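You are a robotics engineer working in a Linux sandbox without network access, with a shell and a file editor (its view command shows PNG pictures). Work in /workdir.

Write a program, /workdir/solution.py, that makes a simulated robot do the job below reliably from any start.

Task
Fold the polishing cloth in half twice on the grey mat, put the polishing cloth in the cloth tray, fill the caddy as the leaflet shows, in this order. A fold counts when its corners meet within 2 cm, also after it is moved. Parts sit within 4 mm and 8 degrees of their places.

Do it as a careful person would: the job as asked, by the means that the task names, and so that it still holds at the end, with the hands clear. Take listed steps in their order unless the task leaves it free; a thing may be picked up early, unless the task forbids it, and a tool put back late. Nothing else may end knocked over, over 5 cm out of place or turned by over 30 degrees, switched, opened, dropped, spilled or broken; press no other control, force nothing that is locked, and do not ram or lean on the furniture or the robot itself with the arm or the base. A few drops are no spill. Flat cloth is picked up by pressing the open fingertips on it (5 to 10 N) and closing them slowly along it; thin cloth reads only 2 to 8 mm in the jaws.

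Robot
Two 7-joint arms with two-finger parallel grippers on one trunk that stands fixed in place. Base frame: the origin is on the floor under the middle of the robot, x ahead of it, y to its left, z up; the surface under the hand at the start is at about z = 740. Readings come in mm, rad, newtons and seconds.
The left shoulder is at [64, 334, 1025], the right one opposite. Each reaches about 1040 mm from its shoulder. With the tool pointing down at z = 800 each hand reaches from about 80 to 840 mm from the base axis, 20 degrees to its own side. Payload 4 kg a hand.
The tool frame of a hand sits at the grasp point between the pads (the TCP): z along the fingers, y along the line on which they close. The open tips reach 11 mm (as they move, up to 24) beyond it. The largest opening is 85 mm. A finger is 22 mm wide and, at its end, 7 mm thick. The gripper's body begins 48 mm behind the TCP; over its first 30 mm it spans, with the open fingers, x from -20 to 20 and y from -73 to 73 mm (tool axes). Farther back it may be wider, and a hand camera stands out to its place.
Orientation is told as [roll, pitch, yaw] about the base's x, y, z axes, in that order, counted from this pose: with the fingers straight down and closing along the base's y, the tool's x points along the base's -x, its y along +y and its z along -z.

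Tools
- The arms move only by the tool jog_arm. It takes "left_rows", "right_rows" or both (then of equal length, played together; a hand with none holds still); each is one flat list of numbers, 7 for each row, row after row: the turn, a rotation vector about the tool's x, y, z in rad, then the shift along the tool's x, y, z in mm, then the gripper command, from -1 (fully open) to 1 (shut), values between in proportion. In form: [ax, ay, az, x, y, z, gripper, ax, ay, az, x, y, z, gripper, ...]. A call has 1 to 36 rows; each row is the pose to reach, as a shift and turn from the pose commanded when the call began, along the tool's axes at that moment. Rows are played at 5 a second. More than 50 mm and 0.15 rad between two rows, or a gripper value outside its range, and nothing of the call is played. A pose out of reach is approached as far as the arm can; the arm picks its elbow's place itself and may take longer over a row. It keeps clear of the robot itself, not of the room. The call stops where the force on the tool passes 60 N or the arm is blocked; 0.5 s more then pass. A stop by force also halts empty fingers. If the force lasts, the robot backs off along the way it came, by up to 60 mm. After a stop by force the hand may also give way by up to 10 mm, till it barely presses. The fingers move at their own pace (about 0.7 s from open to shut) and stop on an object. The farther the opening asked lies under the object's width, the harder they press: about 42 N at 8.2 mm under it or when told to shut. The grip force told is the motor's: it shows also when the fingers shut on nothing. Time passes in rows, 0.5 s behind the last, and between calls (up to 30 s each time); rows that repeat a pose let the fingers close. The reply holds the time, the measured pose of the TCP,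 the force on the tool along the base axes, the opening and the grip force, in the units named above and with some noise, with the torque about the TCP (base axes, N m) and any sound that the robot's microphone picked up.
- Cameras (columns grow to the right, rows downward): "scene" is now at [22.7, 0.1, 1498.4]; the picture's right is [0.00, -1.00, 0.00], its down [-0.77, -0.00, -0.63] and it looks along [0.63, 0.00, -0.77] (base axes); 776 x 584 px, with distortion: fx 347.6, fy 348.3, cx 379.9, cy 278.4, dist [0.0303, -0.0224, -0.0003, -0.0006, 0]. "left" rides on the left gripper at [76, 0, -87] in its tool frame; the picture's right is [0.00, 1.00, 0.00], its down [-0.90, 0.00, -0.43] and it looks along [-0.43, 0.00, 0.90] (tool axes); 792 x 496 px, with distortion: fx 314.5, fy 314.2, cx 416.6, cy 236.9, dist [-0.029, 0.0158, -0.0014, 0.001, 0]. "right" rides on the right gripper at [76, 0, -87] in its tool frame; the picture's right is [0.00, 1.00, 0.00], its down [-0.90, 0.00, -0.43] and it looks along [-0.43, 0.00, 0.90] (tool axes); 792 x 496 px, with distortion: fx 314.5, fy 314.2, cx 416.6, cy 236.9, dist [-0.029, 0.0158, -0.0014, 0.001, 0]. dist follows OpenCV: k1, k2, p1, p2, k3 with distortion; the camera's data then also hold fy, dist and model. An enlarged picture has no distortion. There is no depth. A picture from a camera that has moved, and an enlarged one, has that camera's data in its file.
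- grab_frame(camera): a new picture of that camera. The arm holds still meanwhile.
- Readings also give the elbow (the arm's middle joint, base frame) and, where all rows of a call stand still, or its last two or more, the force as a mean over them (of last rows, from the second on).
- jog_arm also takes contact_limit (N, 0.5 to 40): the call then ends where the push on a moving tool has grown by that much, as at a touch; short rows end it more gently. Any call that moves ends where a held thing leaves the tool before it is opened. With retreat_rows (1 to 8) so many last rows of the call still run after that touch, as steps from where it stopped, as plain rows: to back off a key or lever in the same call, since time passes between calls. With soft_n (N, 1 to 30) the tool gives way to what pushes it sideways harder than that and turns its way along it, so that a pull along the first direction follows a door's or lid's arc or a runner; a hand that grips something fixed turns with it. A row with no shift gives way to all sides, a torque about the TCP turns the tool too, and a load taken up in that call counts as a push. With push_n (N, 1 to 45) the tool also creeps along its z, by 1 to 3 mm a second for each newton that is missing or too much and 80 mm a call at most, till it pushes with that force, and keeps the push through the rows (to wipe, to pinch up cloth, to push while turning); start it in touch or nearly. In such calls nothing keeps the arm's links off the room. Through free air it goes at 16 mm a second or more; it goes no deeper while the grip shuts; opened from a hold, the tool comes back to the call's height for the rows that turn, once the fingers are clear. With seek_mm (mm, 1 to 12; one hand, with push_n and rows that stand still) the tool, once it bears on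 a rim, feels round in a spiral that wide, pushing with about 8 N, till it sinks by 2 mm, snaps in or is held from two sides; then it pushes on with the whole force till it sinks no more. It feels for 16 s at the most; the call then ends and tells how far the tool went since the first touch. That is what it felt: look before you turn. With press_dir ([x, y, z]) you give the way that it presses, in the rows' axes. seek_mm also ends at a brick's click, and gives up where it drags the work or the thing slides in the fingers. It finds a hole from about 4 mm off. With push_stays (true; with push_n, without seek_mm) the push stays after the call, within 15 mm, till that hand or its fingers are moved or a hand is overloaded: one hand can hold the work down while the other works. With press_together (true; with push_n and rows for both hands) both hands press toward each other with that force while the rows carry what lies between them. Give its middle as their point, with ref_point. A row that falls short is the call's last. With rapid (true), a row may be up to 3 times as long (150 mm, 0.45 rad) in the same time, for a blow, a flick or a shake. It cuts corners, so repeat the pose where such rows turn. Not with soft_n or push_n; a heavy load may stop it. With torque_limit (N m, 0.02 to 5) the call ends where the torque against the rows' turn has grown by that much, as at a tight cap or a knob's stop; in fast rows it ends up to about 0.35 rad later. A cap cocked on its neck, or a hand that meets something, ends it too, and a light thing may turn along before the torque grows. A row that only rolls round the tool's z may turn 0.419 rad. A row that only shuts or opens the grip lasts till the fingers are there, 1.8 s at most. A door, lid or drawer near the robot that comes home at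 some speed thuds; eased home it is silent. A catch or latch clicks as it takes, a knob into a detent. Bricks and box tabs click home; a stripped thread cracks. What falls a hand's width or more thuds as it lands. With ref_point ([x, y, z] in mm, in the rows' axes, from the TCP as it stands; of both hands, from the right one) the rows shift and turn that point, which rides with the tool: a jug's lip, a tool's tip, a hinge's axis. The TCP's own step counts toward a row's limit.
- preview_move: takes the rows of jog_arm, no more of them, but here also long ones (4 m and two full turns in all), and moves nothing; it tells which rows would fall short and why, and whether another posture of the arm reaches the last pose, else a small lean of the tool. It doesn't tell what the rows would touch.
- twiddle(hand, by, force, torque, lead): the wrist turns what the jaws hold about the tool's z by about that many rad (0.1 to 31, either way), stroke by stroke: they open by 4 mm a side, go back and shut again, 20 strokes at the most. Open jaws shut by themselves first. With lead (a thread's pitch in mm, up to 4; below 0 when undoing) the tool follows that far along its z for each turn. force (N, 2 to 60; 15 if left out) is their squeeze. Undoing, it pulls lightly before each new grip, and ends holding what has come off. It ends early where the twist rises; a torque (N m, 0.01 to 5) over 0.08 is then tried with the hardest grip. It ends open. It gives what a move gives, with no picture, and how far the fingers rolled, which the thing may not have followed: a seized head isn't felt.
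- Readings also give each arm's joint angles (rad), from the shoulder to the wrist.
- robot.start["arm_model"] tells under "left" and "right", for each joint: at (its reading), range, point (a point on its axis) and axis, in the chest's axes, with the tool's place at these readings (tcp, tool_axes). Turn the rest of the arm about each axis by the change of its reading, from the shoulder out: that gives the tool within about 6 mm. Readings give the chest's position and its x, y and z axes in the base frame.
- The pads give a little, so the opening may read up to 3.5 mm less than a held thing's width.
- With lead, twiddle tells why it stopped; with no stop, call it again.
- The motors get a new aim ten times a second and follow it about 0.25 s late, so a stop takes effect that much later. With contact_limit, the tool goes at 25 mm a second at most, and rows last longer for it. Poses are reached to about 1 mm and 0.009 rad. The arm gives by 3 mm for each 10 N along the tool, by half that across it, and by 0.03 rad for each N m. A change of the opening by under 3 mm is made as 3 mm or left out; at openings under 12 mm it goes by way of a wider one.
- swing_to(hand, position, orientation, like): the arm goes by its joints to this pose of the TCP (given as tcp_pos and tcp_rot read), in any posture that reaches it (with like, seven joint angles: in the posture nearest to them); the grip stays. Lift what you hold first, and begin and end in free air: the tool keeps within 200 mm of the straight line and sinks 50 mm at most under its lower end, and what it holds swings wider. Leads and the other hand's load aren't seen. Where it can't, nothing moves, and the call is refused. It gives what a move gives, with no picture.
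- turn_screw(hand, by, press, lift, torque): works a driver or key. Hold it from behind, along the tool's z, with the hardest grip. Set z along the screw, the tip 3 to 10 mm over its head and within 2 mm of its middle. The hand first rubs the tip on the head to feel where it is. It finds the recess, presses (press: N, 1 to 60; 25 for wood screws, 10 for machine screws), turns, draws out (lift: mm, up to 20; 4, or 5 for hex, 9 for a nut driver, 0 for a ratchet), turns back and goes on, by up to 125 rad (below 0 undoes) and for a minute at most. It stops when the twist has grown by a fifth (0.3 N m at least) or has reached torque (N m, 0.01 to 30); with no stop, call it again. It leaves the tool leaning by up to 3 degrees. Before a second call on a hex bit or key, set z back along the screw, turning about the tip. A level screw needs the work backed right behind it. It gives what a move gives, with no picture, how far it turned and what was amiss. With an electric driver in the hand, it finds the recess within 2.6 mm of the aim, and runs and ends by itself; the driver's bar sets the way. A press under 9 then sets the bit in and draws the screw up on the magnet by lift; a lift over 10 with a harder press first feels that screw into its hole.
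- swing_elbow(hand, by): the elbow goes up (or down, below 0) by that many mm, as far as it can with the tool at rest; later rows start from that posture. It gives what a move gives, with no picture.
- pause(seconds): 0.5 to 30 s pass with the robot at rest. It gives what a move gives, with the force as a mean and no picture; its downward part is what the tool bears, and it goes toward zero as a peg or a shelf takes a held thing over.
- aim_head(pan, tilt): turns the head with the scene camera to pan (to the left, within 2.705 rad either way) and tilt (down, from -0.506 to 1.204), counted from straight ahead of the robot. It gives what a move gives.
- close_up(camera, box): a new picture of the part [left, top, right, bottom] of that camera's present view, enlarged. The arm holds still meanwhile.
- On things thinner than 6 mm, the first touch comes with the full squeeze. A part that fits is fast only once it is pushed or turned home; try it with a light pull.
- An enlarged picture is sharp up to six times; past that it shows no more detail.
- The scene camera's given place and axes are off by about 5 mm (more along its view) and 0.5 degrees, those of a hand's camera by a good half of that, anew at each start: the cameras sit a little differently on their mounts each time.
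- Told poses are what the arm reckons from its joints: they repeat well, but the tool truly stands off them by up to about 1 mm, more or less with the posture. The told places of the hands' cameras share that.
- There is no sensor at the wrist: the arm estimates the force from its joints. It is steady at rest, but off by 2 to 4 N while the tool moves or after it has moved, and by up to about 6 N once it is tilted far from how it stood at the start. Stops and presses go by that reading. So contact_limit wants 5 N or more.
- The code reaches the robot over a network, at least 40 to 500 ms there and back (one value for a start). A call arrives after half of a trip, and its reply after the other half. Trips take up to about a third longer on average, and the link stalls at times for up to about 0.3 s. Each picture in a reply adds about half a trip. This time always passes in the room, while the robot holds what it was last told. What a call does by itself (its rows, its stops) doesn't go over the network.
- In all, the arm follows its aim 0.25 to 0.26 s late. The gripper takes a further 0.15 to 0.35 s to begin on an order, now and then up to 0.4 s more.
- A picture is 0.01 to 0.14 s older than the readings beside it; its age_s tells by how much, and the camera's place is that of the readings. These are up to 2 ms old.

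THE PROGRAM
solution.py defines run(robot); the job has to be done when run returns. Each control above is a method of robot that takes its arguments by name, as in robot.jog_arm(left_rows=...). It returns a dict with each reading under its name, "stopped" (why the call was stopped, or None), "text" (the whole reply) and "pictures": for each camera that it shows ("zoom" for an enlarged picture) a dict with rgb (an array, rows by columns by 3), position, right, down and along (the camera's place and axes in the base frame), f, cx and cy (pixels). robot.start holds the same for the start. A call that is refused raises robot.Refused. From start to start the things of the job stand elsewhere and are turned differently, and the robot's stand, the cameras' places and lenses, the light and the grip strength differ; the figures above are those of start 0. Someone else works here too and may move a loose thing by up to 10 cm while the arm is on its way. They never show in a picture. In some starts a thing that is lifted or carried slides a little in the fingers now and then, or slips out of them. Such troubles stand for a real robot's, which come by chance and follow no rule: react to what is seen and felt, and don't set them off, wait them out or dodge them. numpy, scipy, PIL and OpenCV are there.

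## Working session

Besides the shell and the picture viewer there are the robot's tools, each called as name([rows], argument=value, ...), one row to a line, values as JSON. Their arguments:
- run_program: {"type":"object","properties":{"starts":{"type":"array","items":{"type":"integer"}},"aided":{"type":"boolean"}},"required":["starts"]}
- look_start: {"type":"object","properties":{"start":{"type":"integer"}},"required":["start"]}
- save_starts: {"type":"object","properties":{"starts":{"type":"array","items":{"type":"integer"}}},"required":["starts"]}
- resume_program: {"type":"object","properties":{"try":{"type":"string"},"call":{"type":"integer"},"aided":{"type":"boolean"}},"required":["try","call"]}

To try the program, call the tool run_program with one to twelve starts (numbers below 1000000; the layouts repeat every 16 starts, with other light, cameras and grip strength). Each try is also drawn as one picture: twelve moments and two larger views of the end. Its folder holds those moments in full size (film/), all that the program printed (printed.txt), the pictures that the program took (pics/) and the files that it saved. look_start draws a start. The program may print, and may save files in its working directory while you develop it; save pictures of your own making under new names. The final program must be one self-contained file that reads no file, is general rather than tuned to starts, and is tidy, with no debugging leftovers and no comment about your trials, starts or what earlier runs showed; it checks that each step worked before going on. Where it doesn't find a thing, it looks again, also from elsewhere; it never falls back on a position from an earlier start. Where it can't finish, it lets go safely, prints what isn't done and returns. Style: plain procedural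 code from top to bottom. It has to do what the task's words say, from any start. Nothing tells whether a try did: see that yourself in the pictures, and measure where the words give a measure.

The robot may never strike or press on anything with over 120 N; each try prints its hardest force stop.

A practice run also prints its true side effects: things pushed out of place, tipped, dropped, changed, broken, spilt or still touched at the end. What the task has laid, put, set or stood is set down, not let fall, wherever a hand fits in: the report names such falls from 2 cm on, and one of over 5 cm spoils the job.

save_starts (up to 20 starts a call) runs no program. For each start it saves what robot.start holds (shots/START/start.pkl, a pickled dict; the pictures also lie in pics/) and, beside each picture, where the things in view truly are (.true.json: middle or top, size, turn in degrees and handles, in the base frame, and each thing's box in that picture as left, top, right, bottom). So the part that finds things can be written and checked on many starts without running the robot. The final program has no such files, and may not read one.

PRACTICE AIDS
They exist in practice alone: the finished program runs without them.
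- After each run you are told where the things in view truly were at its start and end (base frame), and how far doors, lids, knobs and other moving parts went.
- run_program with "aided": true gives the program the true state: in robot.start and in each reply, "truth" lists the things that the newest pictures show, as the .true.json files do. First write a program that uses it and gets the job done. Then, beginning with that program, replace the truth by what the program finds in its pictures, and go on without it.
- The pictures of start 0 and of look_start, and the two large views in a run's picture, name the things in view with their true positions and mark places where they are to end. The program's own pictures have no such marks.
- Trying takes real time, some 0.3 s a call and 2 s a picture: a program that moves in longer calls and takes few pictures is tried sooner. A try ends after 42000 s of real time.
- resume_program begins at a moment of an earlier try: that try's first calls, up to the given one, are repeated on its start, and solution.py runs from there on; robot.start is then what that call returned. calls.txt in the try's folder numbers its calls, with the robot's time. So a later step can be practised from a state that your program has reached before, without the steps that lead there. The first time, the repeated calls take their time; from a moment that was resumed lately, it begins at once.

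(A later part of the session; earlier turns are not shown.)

```bash
cd /workdir; cat src/a_core.py src/c_camera.py src/x_run.py src/z_dev.py dev/h3.py
```

```text
"""Fold the polishing cloth twice, lay it in the tray, then fill the cleaning caddy.

Lengths are in mm, angles in rad, places in the robot's base frame.
"""
import cv2
import numpy as np
from scipy.fft import irfft2, rfft2
from scipy.optimize import least_squares, minimize
from scipy.spatial.distance import cdist
from scipy.spatial.transform import Rotation

HANDS = ("left", "right")
SIDE = {"left": 1, "right": -1}
OTHER = {"left": "right", "right": "left"}
X, Y, Z = np.eye(3)
TOOL_DOWN = np.diag([-1.0, 1.0, -1.0])
TABLE = 740.0
OPEN = 85.0

SHOULDER = {"left": np.array([60.0, 332.0, 1025.0]), "right": np.array([60.0, -332.0, 1025.0])}
UPPER_ARM, FOREARM, WRIST_TO_TCP = 421.0, 314.5, 309.5
JOINT_SIGN = {"left": np.array([-1, 1, 1, 1, 1, 1, 1]), "right": np.array([1, 1, -1, 1, -1, 1, -1])}
JOINT_LIMIT = np.array([3.054, 2.199, 3.054, 2.53, 3.054, 2.042, 3.054])

MAT = (690, 910)
TRAY = (230, 22)
LEAFLET = 420
CLOTH = 315
CADDY = (204, 58, 28)
COLOURS = {"teal": (187, 19, 0.17), "red": (9, 16, 0.55), "green": (135, 32, 0.2), "yellow": (48, 14, 0.38), "blue": (209, 13, 0.33)}
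# In the leaflet's order. Shapes are rings (height, radius) from the foot up; a hole is (place along the caddy, diameter).
PARTS = {
    "cleaner bottle": {
        "colour": "teal", "width": 34, "squeeze": 28, "middle": 44, "grip": 72, "slope": 0, "label": True,
        "hole": (76, 35.6),
        "shape": [("colour", [(0, 17), (28, 17)]), ("unsure", [(28, 17), (68, 17)]), ("colour", [(68, 17), (76, 17), (82, 11)]),
                  ("white", [(82, 9.5), (97, 9.5), (112, 6.5)])]},
    "dust blower": {
        "colour": "red", "width": 50, "squeeze": 40, "middle": 57, "grip": 59, "slope": 0.2, "label": False,
        "hole": (18, 29.6),
        "shape": [("black", [(0, 14), (26, 14)]),
                  ("colour", [(26, 14), (33, 20), (44, 24), (57, 25), (70, 24.5), (81, 21), (89, 13)]),
                  ("black", [(89, 9), (98, 4)]), ("black", [(98, 4), (128, 2)])]},
    "swab tube": {
        "colour": "green", "width": 24, "squeeze": 19, "middle": 42, "grip": 72, "slope": 0, "label": True,
        "hole": (-38, 24.6),
        "shape": [("colour", [(0, 11.5), (30, 11.5)]), ("white", [(30, 11.5), (61, 11.5)]), ("colour", [(61, 11.5), (68, 11.5)]),
                  ("colour", [(68, 12.5), (83, 12.5)])]},
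    "lens brush": {
        "colour": "yellow", "width": 17, "squeeze": 9, "middle": 42, "grip": 64, "slope": 0, "label": False,
        "hole": (-84, 19),
        "shape": [("colour", [(0, 8.6), (84, 8.6)]), ("unsure", [(84, 6), (98, 6)]), ("black", [(98, 6), (115, 7.5), (125, 5)])]},
}
HOLE_DEPTH = 23

state = {}


class Failed(Exception):
    """A step did not work out."""


def need(condition, trouble):
    if not condition:
        raise Failed(trouble)


# ---------------------------------------------------------------- geometry

def vec(*values):
    return np.array(values, float)


def norm(v):
    return float(np.linalg.norm(v))


def unit(v):
    return np.asarray(v, float) / (norm(v) + 1e-12)


def level(p, z=0.0):
    return vec(p[0], p[1], z)


def heading(angle):
    return vec(np.cos(angle), np.sin(angle), 0)


def bearing(v):
    return float(np.arctan2(v[1], v[0]))


def wrap(angle):
    return (angle + np.pi) % (2 * np.pi) - np.pi


def spin(axis, angle):
    return Rotation.from_rotvec(unit(axis) * angle).as_matrix()


def turn_between(first, second):
    return Rotation.from_matrix(second @ first.T).as_rotvec()


def upright(camera_side):
    """The tool straight down, with its camera on the given side."""
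    x = unit(level(camera_side))
    return np.column_stack([x, np.cross(-Z, x), -Z])


def pointed(R, toward, angle):
    """The tool tipped so that its fingers point more toward a level direction."""
    return spin(np.cross(-Z, level(toward)), angle) @ R


def tip_length(gap):
    """How far the fingertips reach beyond the TCP at this opening."""
    return 24 - 57.15 + np.sqrt(57.15 ** 2 - (gap / 2 - 6.2) ** 2)


def tips_at(p, R, gap=0.0):
    """The waypoint that has the middle of the fingertips at p."""
    return p - tip_length(gap) * R[:, 2], R, gap


# ---------------------------------------------------------------- arms

def pose(hand):
    now = state["now"]
    R = Rotation.from_euler("xyz", now[hand + "_tcp_rot"]).as_matrix() @ TOOL_DOWN
    return np.array(now[hand + "_tcp_pos"], float), R


def tips(hand):
    p, R = pose(hand)
    return p + tip_length(state["gap"][hand]) * R[:, 2]


def width(hand):
    return state["now"][hand + "_gripper_width"]


def joints(hand):
    return np.array(state["now"][hand + "_joint angles"])


def move(ways, step=40.0, hold=0, **options):
    """Play each hand's waypoints (place, rotation, opening; None keeps it) in straight lines.

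    Returns whether the hands got there.
    """
    ways = {hand: way if isinstance(way, list) else [way] for hand, way in ways.items()}
    last = {hand: (*state["aim"][hand], state["gap"][hand]) for hand in ways}
    rows = {hand: [] for hand in ways}
    for goals in zip(*ways.values()):
        count, legs = 1, {}
        for hand, goal in zip(ways, goals):
            goal = (*goal, None, None)
            p, R, gap = (old if new is None else new for old, new in zip(last[hand], goal))
            turn = Rotation.from_matrix(last[hand][1].T @ R).as_rotvec()
            count = max(count, int(np.ceil(max(norm(p - last[hand][0]) / step, norm(turn) / 0.145))))
            legs[hand] = (*last[hand][:2], p - last[hand][0], turn, gap)
            last[hand] = (p, R, gap)
        for hand, (p, R, shift, turn, gap) in legs.items():
            rows[hand] += [(p + shift * k, R @ Rotation.from_rotvec(turn * k).as_matrix(), gap)
                           for k in np.arange(1, count + 1) / count]
    rows = {hand: played + played[-1:] * hold for hand, played in rows.items()}
    while rows[hand]:
        count = safe_rows(rows.get("right", []))
        if count == 0:
            state["now"] = state["robot"].swing_elbow(hand="right", by=150)
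            count = max(safe_rows(rows["right"]), 3)
        lists = {}
        for hand in ways:
            p0, R0 = state["aim"][hand]
            lists[hand + "_rows"] = [
                float(number) for p, R, gap in rows[hand][:count]
                for number in (*Rotation.from_matrix(R0.T @ R).as_rotvec(), *R0.T @ (p - p0), 1 - 2 * gap / OPEN)]
        state["now"] = now = state["robot"].jog_arm(**lists, **options)
        arrived = not now["stopped"] and "out of reach" not in now["text"]
        for hand in ways:
            p, R, state["gap"][hand] = rows[hand][:count][-1]
            state["aim"][hand] = (p, R) if arrived and "push_n" not in options else pose(hand)
            del rows[hand][:count]
        if not arrived:
            return False
    return True


def arm_at(hand, angles):
    """The tool's place and rotation, the joints' places and their axes at these joint angles."""
    model, R, shift, points, axes = state["arms"][hand], np.eye(3), state["now"]["chest position"], [], []
    for at, point, axis, angle in zip(model["at"], model["point"], model["axis"], angles):
        points.append(R @ point + shift)
        axes.append(R @ axis)
        turn = spin(axes[-1], angle - at)
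        R, shift = turn @ R, turn @ (shift - points[-1]) + points[-1]
    return R @ model["tcp"] + shift, R @ np.transpose(model["tool_axes"]), np.array(points), np.array(axes)


def safe_rows(rows):
    """How many of these rows the right arm can play, by the least joint motion, before its elbow nears the wall."""
    angles = joints("right")
    for count, (p, R, _) in enumerate(rows[:36]):
        for _ in range(3):
            at, turned, points, axes = arm_at("right", angles)
            slopes = np.hstack([np.cross(axes, at - points) / 1000, axes]).T
            angles = angles + np.linalg.lstsq(slopes, np.append((p - at) / 1000, turn_between(turned, R)), rcond=0.01)[0]
        if points[3, 1] < min(state.get("wall", -490) + 92, posture("right", p, R)[1][1] - 20):
            return count
    return 36


def swing(hand, p, R):
    """Go by the joints to a pose in free air, ending with the elbow up."""
    rot = Rotation.from_matrix(R @ TOOL_DOWN).as_euler("xyz")
    state["now"] = now = state["robot"].swing_to(hand=hand, position=[float(v) for v in p], orientation=list(map(float, rot)),
                                                 like=[float(v) for v in posture(hand, p, R)[0]])
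    state["aim"][hand] = pose(hand)
    need(not now["stopped"], f"the {hand} arm was stopped on its way")


def posture(hand, p, R):
    """Joint angles, elbow place and room to the arm's limits (rad) at a pose, with the elbow up."""
    wrist, shoulder = p - WRIST_TO_TCP * R[:, 2], SHOULDER[hand]
    span, line = norm(wrist - shoulder), unit(wrist - shoulder)
    hinge = unit(np.cross(Z, line))
    along = min((UPPER_ARM ** 2 - FOREARM ** 2 + span ** 2) / (2 * span), UPPER_ARM)
    upper = along * line + np.sqrt(UPPER_ARM ** 2 - along ** 2) * np.cross(line, hinge)
    fore = unit(wrist - shoulder - upper)
    M = np.array([np.cross(hinge, fore), hinge, fore]) @ R @ np.diag([-1.0, -1.0, 1.0])
    angles = vec(bearing(line), np.arctan2(upper @ unit(level(line)), upper[2]), 0, np.arccos(np.clip(fore @ unit(upper), -1, 1)),
                 np.arctan2(M[1, 2], M[0, 2]), np.arccos(np.clip(M[2, 2], -1, 1)), np.arctan2(M[2, 1], -M[2, 0]))
    room = min(*(JOINT_LIMIT - np.abs(angles)), angles[3] - 0.1, angles[5] - 0.2)
    return angles * JOINT_SIGN[hand], shoulder + upper, room


# ---------------------------------------------------------------- cameras

def view_of(picture):
    return {"place": np.array(picture["position"], float), "f": picture["f"], "rgb": picture["rgb"],
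            "axes": np.array([picture["right"], picture["down"], picture["along"]], float),
            "centre": vec(picture["cx"], picture["cy"])}


def project(view, points):
    d = (points - view["place"]) @ view["axes"].T
    return view["centre"] + view["f"] * d[..., :2] / np.maximum(d[..., 2:], 10)


def unproject(view, pixels, z):
    """Where the rays through these pixels meet the level z."""
    d = (np.asarray(pixels, float) - view["centre"]) / view["f"]
    rays = d @ view["axes"][:2] + view["axes"][2]
    return view["place"] + rays * (z - view["place"][2]) / np.minimum(rays[..., 2:], -1e-3)


def sample(view, image, points):
    pixels = project(view, points).astype(np.float32)
    return cv2.remap(image, pixels[..., 0], pixels[..., 1], cv2.INTER_LINEAR, borderMode=cv2.BORDER_REPLICATE)


def grid(xs, ys, z):
    return np.stack(np.broadcast_arrays(xs[:, None], ys[None, :], z), axis=-1)


def corrected(view, fix):
    """The view with its camera shifted and turned (in its own axes) to where it truly sits."""
    return dict(view, place=view["place"] + fix[:3] @ view["axes"],
                axes=Rotation.from_rotvec(fix[3:]).as_matrix() @ view["axes"])


def look(camera, centre, radius):
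    """An enlarged picture of the ball round centre, with its colours balanced on what is grey."""
    whole = state["cameras"][camera]
    if camera != "scene":
        p, R = pose(camera)
        whole = dict(whole, place=p + R @ whole["place"], axes=whole["axes"] @ R.T)
    size = vec(*whole["rgb"].shape[1::-1])
    reach = radius * whole["f"] / max((centre - whole["place"]) @ whole["axes"][2], 1)
    half = size / 2 * np.clip(2 * reach / size[1], 1 / 6, 1)
    middle = np.clip(project(whole, centre), half, size - half)
    box = [int(v) for v in (*(middle - half), *(middle + half))]
    picture = state["robot"].close_up(camera=camera, box=box)["pictures"]["zoom"]
    return develop(corrected(view_of(picture), state["fix"][camera]))


def develop(view):
    rgb = cv2.GaussianBlur(view["rgb"].astype(np.float32) + 4, (0, 0), 0.8)
    few = rgb[::6, ::6].reshape(-1, 3)
    grey = few[(few.min(axis=1) > 0.72 * few.max(axis=1)) & (few.min(axis=1) > 70)]
    rgb /= np.median(grey, axis=0) if len(grey) > 50 else 150
    hue, saturation, value = cv2.split(cv2.cvtColor(rgb, cv2.COLOR_RGB2HSV))
    return dict(view, hue=hue, saturation=saturation, value=value, tone=np.log(rgb.min(axis=2)))


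def evidence(view, colour):
    """For each pixel, from -1 to 1, whether it has that colour; 0 where it is too dark to tell."""
    hue, spread, saturation = COLOURS[colour]
    near = (spread - np.abs((view["hue"] - hue + 180) % 360 - 180)) / 5
    sure = np.clip((view["value"] - 0.25) / 0.15, 0, 1)
    return np.clip(np.minimum(near, (view["saturation"] - saturation) / 0.1), -1, 1) * sure


def blobs(mask, bridge=1):
    """The pixels (column, row) of each patch of a mask, the largest first."""
    joined = cv2.dilate(mask.astype(np.uint8), np.ones((bridge, bridge), np.uint8))
    _, labels, stats, _ = cv2.connectedComponentsWithStats(joined)
    found = [np.argwhere((labels == k) & mask)[:, ::-1] for k in 1 + np.argsort(-stats[1:, 4])[:10]]
    return sorted((pixels for pixels in found if len(pixels) > 25), key=len, reverse=True)


def best_fit(score, guess, steps):
    """The numbers near guess that give the highest score, and that score."""
    guess, steps = np.array(guess, float), np.array(steps, float)
    for size in (1.0, -0.3):
        start = np.vstack([np.zeros(len(guess)), size * np.eye(len(guess))])
        fit = minimize(lambda q: -score(guess + q * steps), start[0], method="Nelder-Mead",
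                       options={"initial_simplex": start, "xatol": 0.02, "fatol": 1e9, "maxfev": 250})
        guess = guess + fit.x * steps
    return guess, -fit.fun


def contrast(view, image, points, outward, reach):
    """From -1 to 1, how much darker the picture is just outside these edge points than inside."""
    steps = (reach * 0.45 ** np.arange(4))[:, None, None] * outward
    drop = sample(view, image, points - steps) - sample(view, image, points + steps)
    return float(np.mean(np.tanh(drop / 0.25)))


def calibrate_hand_camera(hand):
    """Find where the camera truly sits from the edges of the open fingers against the mat."""
    p, R = pose(hand)
    state["fix"][hand] = np.zeros(6)
    view = look(hand, p + 4 * R[:, 2], 36)
    edges = [((x, side * OPEN / 2, 11), (0, 0, -1)) for side in (1, -1) for x in np.linspace(-6, 6, 12)]
    edges += [((-11, side * OPEN / 2, z), (1, 0, 0)) for side in (1, -1) for z in np.linspace(-12, 5, 12)]
    points, inward = np.swapaxes(edges, 0, 1) @ R.T
    image, shifts = np.log(view["value"]), [np.zeros(3), 6 * Z, -6 * Z, 4 * Y, -4 * Y]
    for reach in (14, 3):
        def score(shift):
            return contrast(corrected(view, vec(*shift, 0, 0, 0)), image, p + points, inward, reach) - (norm(shift) / 60) ** 2
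        shift, quality = max((best_fit(score, shift, [reach / 5] * 3) for shift in shifts), key=lambda fit: fit[1])
        shifts = [shift]
    note('handcal', hand, shift, quality) #dbg
    state["fix"][hand] = vec(*shift, 0, 0, 0)
    return quality > 0.4


# ---------------------------------------------------------------- the job

def get_ready(robot):
    """Bring the arms into a known posture, find the things and tune the cameras to the arms."""
    start = robot.start
    state.update(robot=robot, now=start, gap=dict.fromkeys(HANDS, OPEN), held=None, parts={}, seated=set(), tried=[], pinching=set(), cameras={},
                 arms=start["arm_model"], fix=dict.fromkeys((*HANDS, "scene"), np.zeros(6)))
    state["aim"], state["caddy shift"] = {hand: pose(hand) for hand in HANDS}, np.zeros(3)
    for hand in HANDS:
        view, (p, R) = view_of(start["pictures"][hand]), pose(hand)
        state["cameras"][hand] = dict(view, place=R.T @ (view["place"] - p), axes=view["axes"] @ R)
    robot.aim_head(pan=0, tilt=0.9)
    state["cameras"]["scene"] = view_of(robot.grab_frame(camera="scene")["pictures"]["scene"])
    move({"left": (vec(400, 300, 1020),), "right": (vec(430, -230, 1020),)})
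    swing("left", vec(300, 420, 1000), upright(X))
    swing("right", vec(380, -260, 1000), upright(X))
    move({"right": (vec(215, -320, 1000),)}, hold=1)
    view = look("scene", vec(560, -60, TABLE), 480)
    tray = find_tray(view)
    need(tray is not None, "the tray is not to be seen")
    state["tray"] = tray[0]
    find_bounds(view, tray[0])
    note('bounds', state['front'], state['wall'], *state['leaflet']) #dbg
    survey()
    calibrate()


def calibrate():
    """Tune the hand cameras on the fingers, then the head's on where they see the tray and the caddy."""
    for _ in range(3):
        before = state["tray"], state["caddy"][0]
        R = pointed(upright(X), X, 0.5)
        travel("left", before[0] + vec(-105, 0, 220), R, OPEN)
        travel("right", vec(before[1][0] - 40, max(before[1][1], state["wall"] + 150), 950), R, OPEN)
        tuned = [calibrate_hand_camera(hand) for hand in HANDS]
        close = find_tray(look("left", before[0], 175)), find_caddy(look("right", before[1], 130))
        for hand in HANDS:
            park(hand)
        view = look("scene", (before[0] + before[1]) / 2, 380)
        seen = find_tray(view), find_caddy(view)
        need(seen[0] and seen[1], "the tray or the caddy is not to be seen")
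        state["tray"], state["caddy"] = seen[0][0], seen[1]
        if all(tuned) and all(close) and all(norm(a[0] - b) < 4 for a, b in zip(seen, before)):
            break
    else:
        raise Failed("the cameras can't be tuned")
    true, pixels = np.array([place for place, _ in close]), project(view, np.array([place for place, _ in seen]))
    doubt = vec(3, 3, 6, 0.005, 0.005, 0.005)
    state["fix"]["scene"] = doubt * least_squares(
        lambda q: np.append((project(corrected(view, q * doubt), true) - pixels) * 2, q), np.zeros(6)).x
    state["tray"], state["caddy"] = true[0], close[1]
    find_bounds(corrected(view, state["fix"]["scene"]), true[0])
    note('calib', true, state['fix']['scene'][:3], state['fix']['scene'][3:] * 1000, state['front'], state['wall']) #dbg


def succeeds(step, /, *arguments, **options):
    """Whether a step runs through without a mishap."""
    try:
        step(*arguments, **options)
    except (Failed, state["robot"].Refused) as trouble:
        note('FAILED', step.__name__, *arguments[:1] * (step is not move), trouble) #dbg
        state["trouble"] = str(trouble)
        return False
    return True


def put_back():
    """Set the held part down on a free place of the mat."""
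    name, foot, _ = state["held"]
    p, R = pose("right")
    move({"right": (p + 30 * Z,)}, step=15)
    drop = min(np.min(state["load"][:, :3] @ R[2] - state["load"][:, 3]), foot @ R[2])
    poses = [(level(spot - turned @ foot, TABLE - drop), turned)
             for spot in free_spots(name, lambda place: True)[:6] for turned in (spin(Z, k * np.pi / 4) @ R for k in range(8))]
    set_down(name, *best_pose(poses, width("right") + 15, obstacles(), R, 70)[1:])


def free_hands():
    """After a mishap: set down what is held, open the jaws and lift the hands."""
    for hand in HANDS:
        state["aim"][hand] = pose(hand)
    if state["held"] and holds(state["held"][0]) and not succeeds(put_back) and state["held"]:
        move({"right": (level(pose("right")[0], TABLE),)}, step=10, contact_limit=6)
        state["aim"]["right"] = pose("right")
        let_go()
    state["held"] = None
    if state["pinching"]:
        places = {hand: tips(hand) - state["origin"] for hand in state["pinching"]}
        ways = {hand: tips_at(spot(max(ahead, min(up, 200)), left, min(up, 35)), state["aim"][hand][1])
                for hand, (ahead, left, up) in places.items()}
        succeeds(move, ways, step=20, contact_limit=10)
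        release(*places)
    for hand in HANDS:
        p, R = state["aim"][hand]
        if p[2] < 860:
            move({hand: [(p + 2 * Z, None, min(width(hand) + 15, OPEN)), (p + 2 * Z,), (p + 90 * Z,)]}, step=20)


def attempt(step, *arguments, tries=4):
    """Do a step, starting it afresh after a mishap."""
    for _ in range(tries):
        if succeeds(step, *arguments):
            return
        succeeds(free_hands)
    raise Failed(state["trouble"])


# ---- dev only
import os, re, sys, pickle, time, traceback
say = print
LOG = []
def note(*a):
    def f(x):
        if isinstance(x, np.ndarray): return str(np.round(x, 2 if x.size and abs(x).max() < 7 else 0).tolist()).replace('.0,', ',').replace('.0]', ']').replace(' ', '')
        if isinstance(x, (float, np.floating)): return f'{x:.2f}'
        return str(x)
    with open('out.txt', 'a') as o: o.write(' '.join(f(x) for x in a) + '\n')
def variant():
    m = re.search(r'start(\d+)', os.getcwd()); return int(m.group(1)) // 16 if m else None
TRUTH = {}
def true_corners(): return np.array(TRUTH['polishing cloth']['own_corners'])
class Spy:
    def __init__(s, robot):
        s.r = robot; s.start = robot.start; s.Refused = robot.Refused; s.n = 0; s.t0 = time.time(); s.clock = 0
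        for t in robot.start.get('truth', []): TRUTH[t['name']] = t
    def __getattr__(s, name):
        def call(**kw):
            who = '<'.join(f.name for f in traceback.extract_stack()[::-1][1:5] if f.name not in ('move', 'look', 'run', '<module>', '<listcomp>'))
            try: r = getattr(s.r, name)(**kw)
            except s.Refused as e: note('REFUSED', name, who, e); raise
            s.n += 1; s.clock = r.get('clock', s.clock)
            for t in r.get('truth') or []: TRUTH[t['name']] = t
            e = dict(n=s.n, name=name, who=who, kw=kw, r={k: v for k, v in r.items() if k != 'pictures'}, aim=dict(state.get('aim', {})))
            for k, p in (r.get('pictures') or {}).items():
                e['pic'] = dict(p, rgb=cv2.imencode('.jpg', np.ascontiguousarray(p['rgb']), [1, 97, cv2.IMWRITE_JPEG_SAMPLING_FACTOR, cv2.IMWRITE_JPEG_SAMPLING_FACTOR_444])[1]); e['fix'] = dict(state.get('fix', {}))
            with open('log.pkl', 'ab') as o: pickle.dump(e, o)
            t = f'#{s.n} [{s.clock:.0f} {time.time()-s.t0:.0f}] {name[:5]} {who}'
            if 'left_tcp_pos' in r:
                for h in HANDS:
                    if h + '_rows' in kw or kw.get('hand') == h:
                        t += f" |{h[0]} {r[h+'_tcp_pos']} F{np.round(r[h+'_wrist_force']).astype(int).tolist()} w{r[h+'_gripper_width']} e{np.round(r[h+'_elbow']).astype(int).tolist()} j{np.min(JOINT_LIMIT-np.abs(r[h+'_joint angles'])):.2f}"
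                ex = [l for l in r['text'].split('\n') if l and not l.startswith(('clock', 'left_', 'right_', 'chest', 'head', 'left joints', 'right joints', 'truth'))]
                t += ' ' + ' '.join(ex)[:260]
            else: t += ' ' + kw.get('camera', '')
            note(t.replace(', ', ','))
            return r
        return call
main_run = globals().get('run')
def run(robot):
    try: (globals().get('experiment') or main_run)(Spy(robot))
    except Exception:
        note(traceback.format_exc()); say(traceback.format_exc()[-600:])
def snap(tag, c, r):
    look('scene', c, r)
    if TRUTH: note('K', tag, true_corners() - state['origin'], TRUTH['polishing cloth']['top_z'] - 740)


def corner_shots(tag, hands=HANDS):
    k = true_corners()
    look('scene', level(k.mean(0), 745) + 60 * X + 70 * Y * (np.ptp(k[:, 1]) < 100), 115 + np.ptp(k[:, 1]) / 4)
    k = true_corners()
    for h in hands:
        c = k[np.argmax(k @ (SIDE[h] * Y - X))]
        if norm(level(pose(h)[0] - c)) < 330: look(h, c + 20 * X, 60)
    k = true_corners(); note('K', tag, k - state['origin'], TRUTH['polishing cloth']['top_z'] - 740, round(cdist(k, k).max()))
    return k
def pairs(k):
    out = {}
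    for h in HANDS:
        a, b = np.argsort(-SIDE[h] * k[:, 1])[:2]
        out[h] = (k[a], k[b]) if a in state['tops'] else (k[b], k[a])
    return out
TOPS = [None]
_lay_out = lay_out
def lay_out():
    o = _lay_out(); TOPS[0] = true_corners(); return o
V2 = [(45, 16, .6, 44, 1), (20, 16, .6, 44, 1), (70, 0, .7, 44, 0), (45, 16, .75, 44, 0), (32, 16, .6, 44, 0), (32, 16, .75, 44, 1),
      (45, 16, .6, 37, 1), (62, 0, .7, 44, 1), (20, 16, .75, 44, 0), (45, 16, .6, 44, 0), (32, 16, .6, 44, 1), (45, 16, .75, 44, 1)]
def first(v):
    make_room(); note('origin', state['origin'], state['front'])
    spread((42, 55)[v % 2], 4); state['near'] = fold_once(4, 6, .25)
    state['tops'] = list(np.argsort(-TOPS[0][:, 2] - TOPS[0][:, 0])[:2])
def mend(v):
    k = corner_shots('fold1'); P = pairs(k); corners = state['near']
    along = unit(corners['left'] - corners['right']); back = np.cross(along, Z); d = {h: unit(back - SIDE[h] * along) for h in HANDS}
    note('E1', *[P[h][0] - P[h][1] for h in HANDS])
    if max(norm(a - b) for a, b in P.values()) > 55: raise Failed('bad fold 1')
    smooth({h: (corners[h], d[h]) for h in HANDS}, 2); step_aside(*HANDS)
    k = corner_shots('ironed'); P = pairs(k); note('E1', *[P[h][0] - P[h][1] for h in HANDS])
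def second(v):
    near, far, tilt, bite, wipe = V2[v]; note('V', *V2[v])
    if tilt > .6 and any(intrusion(part_spheres(n, *p), 170, 325) > 0 for n, p in state['parts'].items() if p[1][2] > .9): tilt = .6; note('V lowered')
    c, along, back, depth = fold_again(near, far, tilt, bite, wipe)
    k = corner_shots('fold2', ['right'])
    need(cdist(k, k).max() < 90, 'bad fold 2')
    smooth({'right': (c + 10 * back, along)}, 4); smooth({'right': (c + (depth - 25) * back, along)}, 5); step_aside('right')
    corner_shots('ironed2', ['right'])
def third(v):
    put_in_tray((55, 85)[v // 2 % 2], (38, 50)[v // 4 % 2])
    move({'left': (state['tray'] + vec(-130, -60, 190), upright(X), 30)}); k = true_corners(); look('left', k.mean(0) + 20 * X, 60)
    move({"left": (spot(-20, 480, 200), upright(X))}); corner_shots('tray', [])
def bundle_away():
    c = cloth_outline(spot(150, 40), 400).mean(0); R = pointed(upright(X), X, 0.15); T = state['tray']
    move({'left': [tips_at(c + 170 * Z, R, OPEN), tips_at(c + 60 * Z, R, OPEN)]}); move({'left': tips_at(c + 4 * Z, R, OPEN)}, step=10, contact_limit=10)
    move({'left': (None, None, 0)}, hold=4)
    move({'left': [tips_at(c + 260 * Z, R), tips_at(T + 260 * Z, R), tips_at(T + 45 * Z, R)]}); move({'left': (None, None, OPEN)}, hold=4); move({'left': tips_at(T + 220 * Z, R, OPEN)})
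def experiment(robot):
    st = int(re.search(r'start(\d+)', os.getcwd()).group(1)); v = st // 16 - 40
    get_ready(robot)
    if v >= 12:
        attempt(make_room); bundle_away(); attempt(return_caddy)
        for name in PARTS:
            try: attempt(fill_hole, name, tries=3)
            except Failed as e: say('gave up', name, e)
        survey(); return
    try:
        attempt(first, v, tries=1); attempt(mend, v, tries=1); attempt(second, v, tries=1); attempt(third, v, tries=1)
    except Failed as e: say('gave up cloth', e)
```

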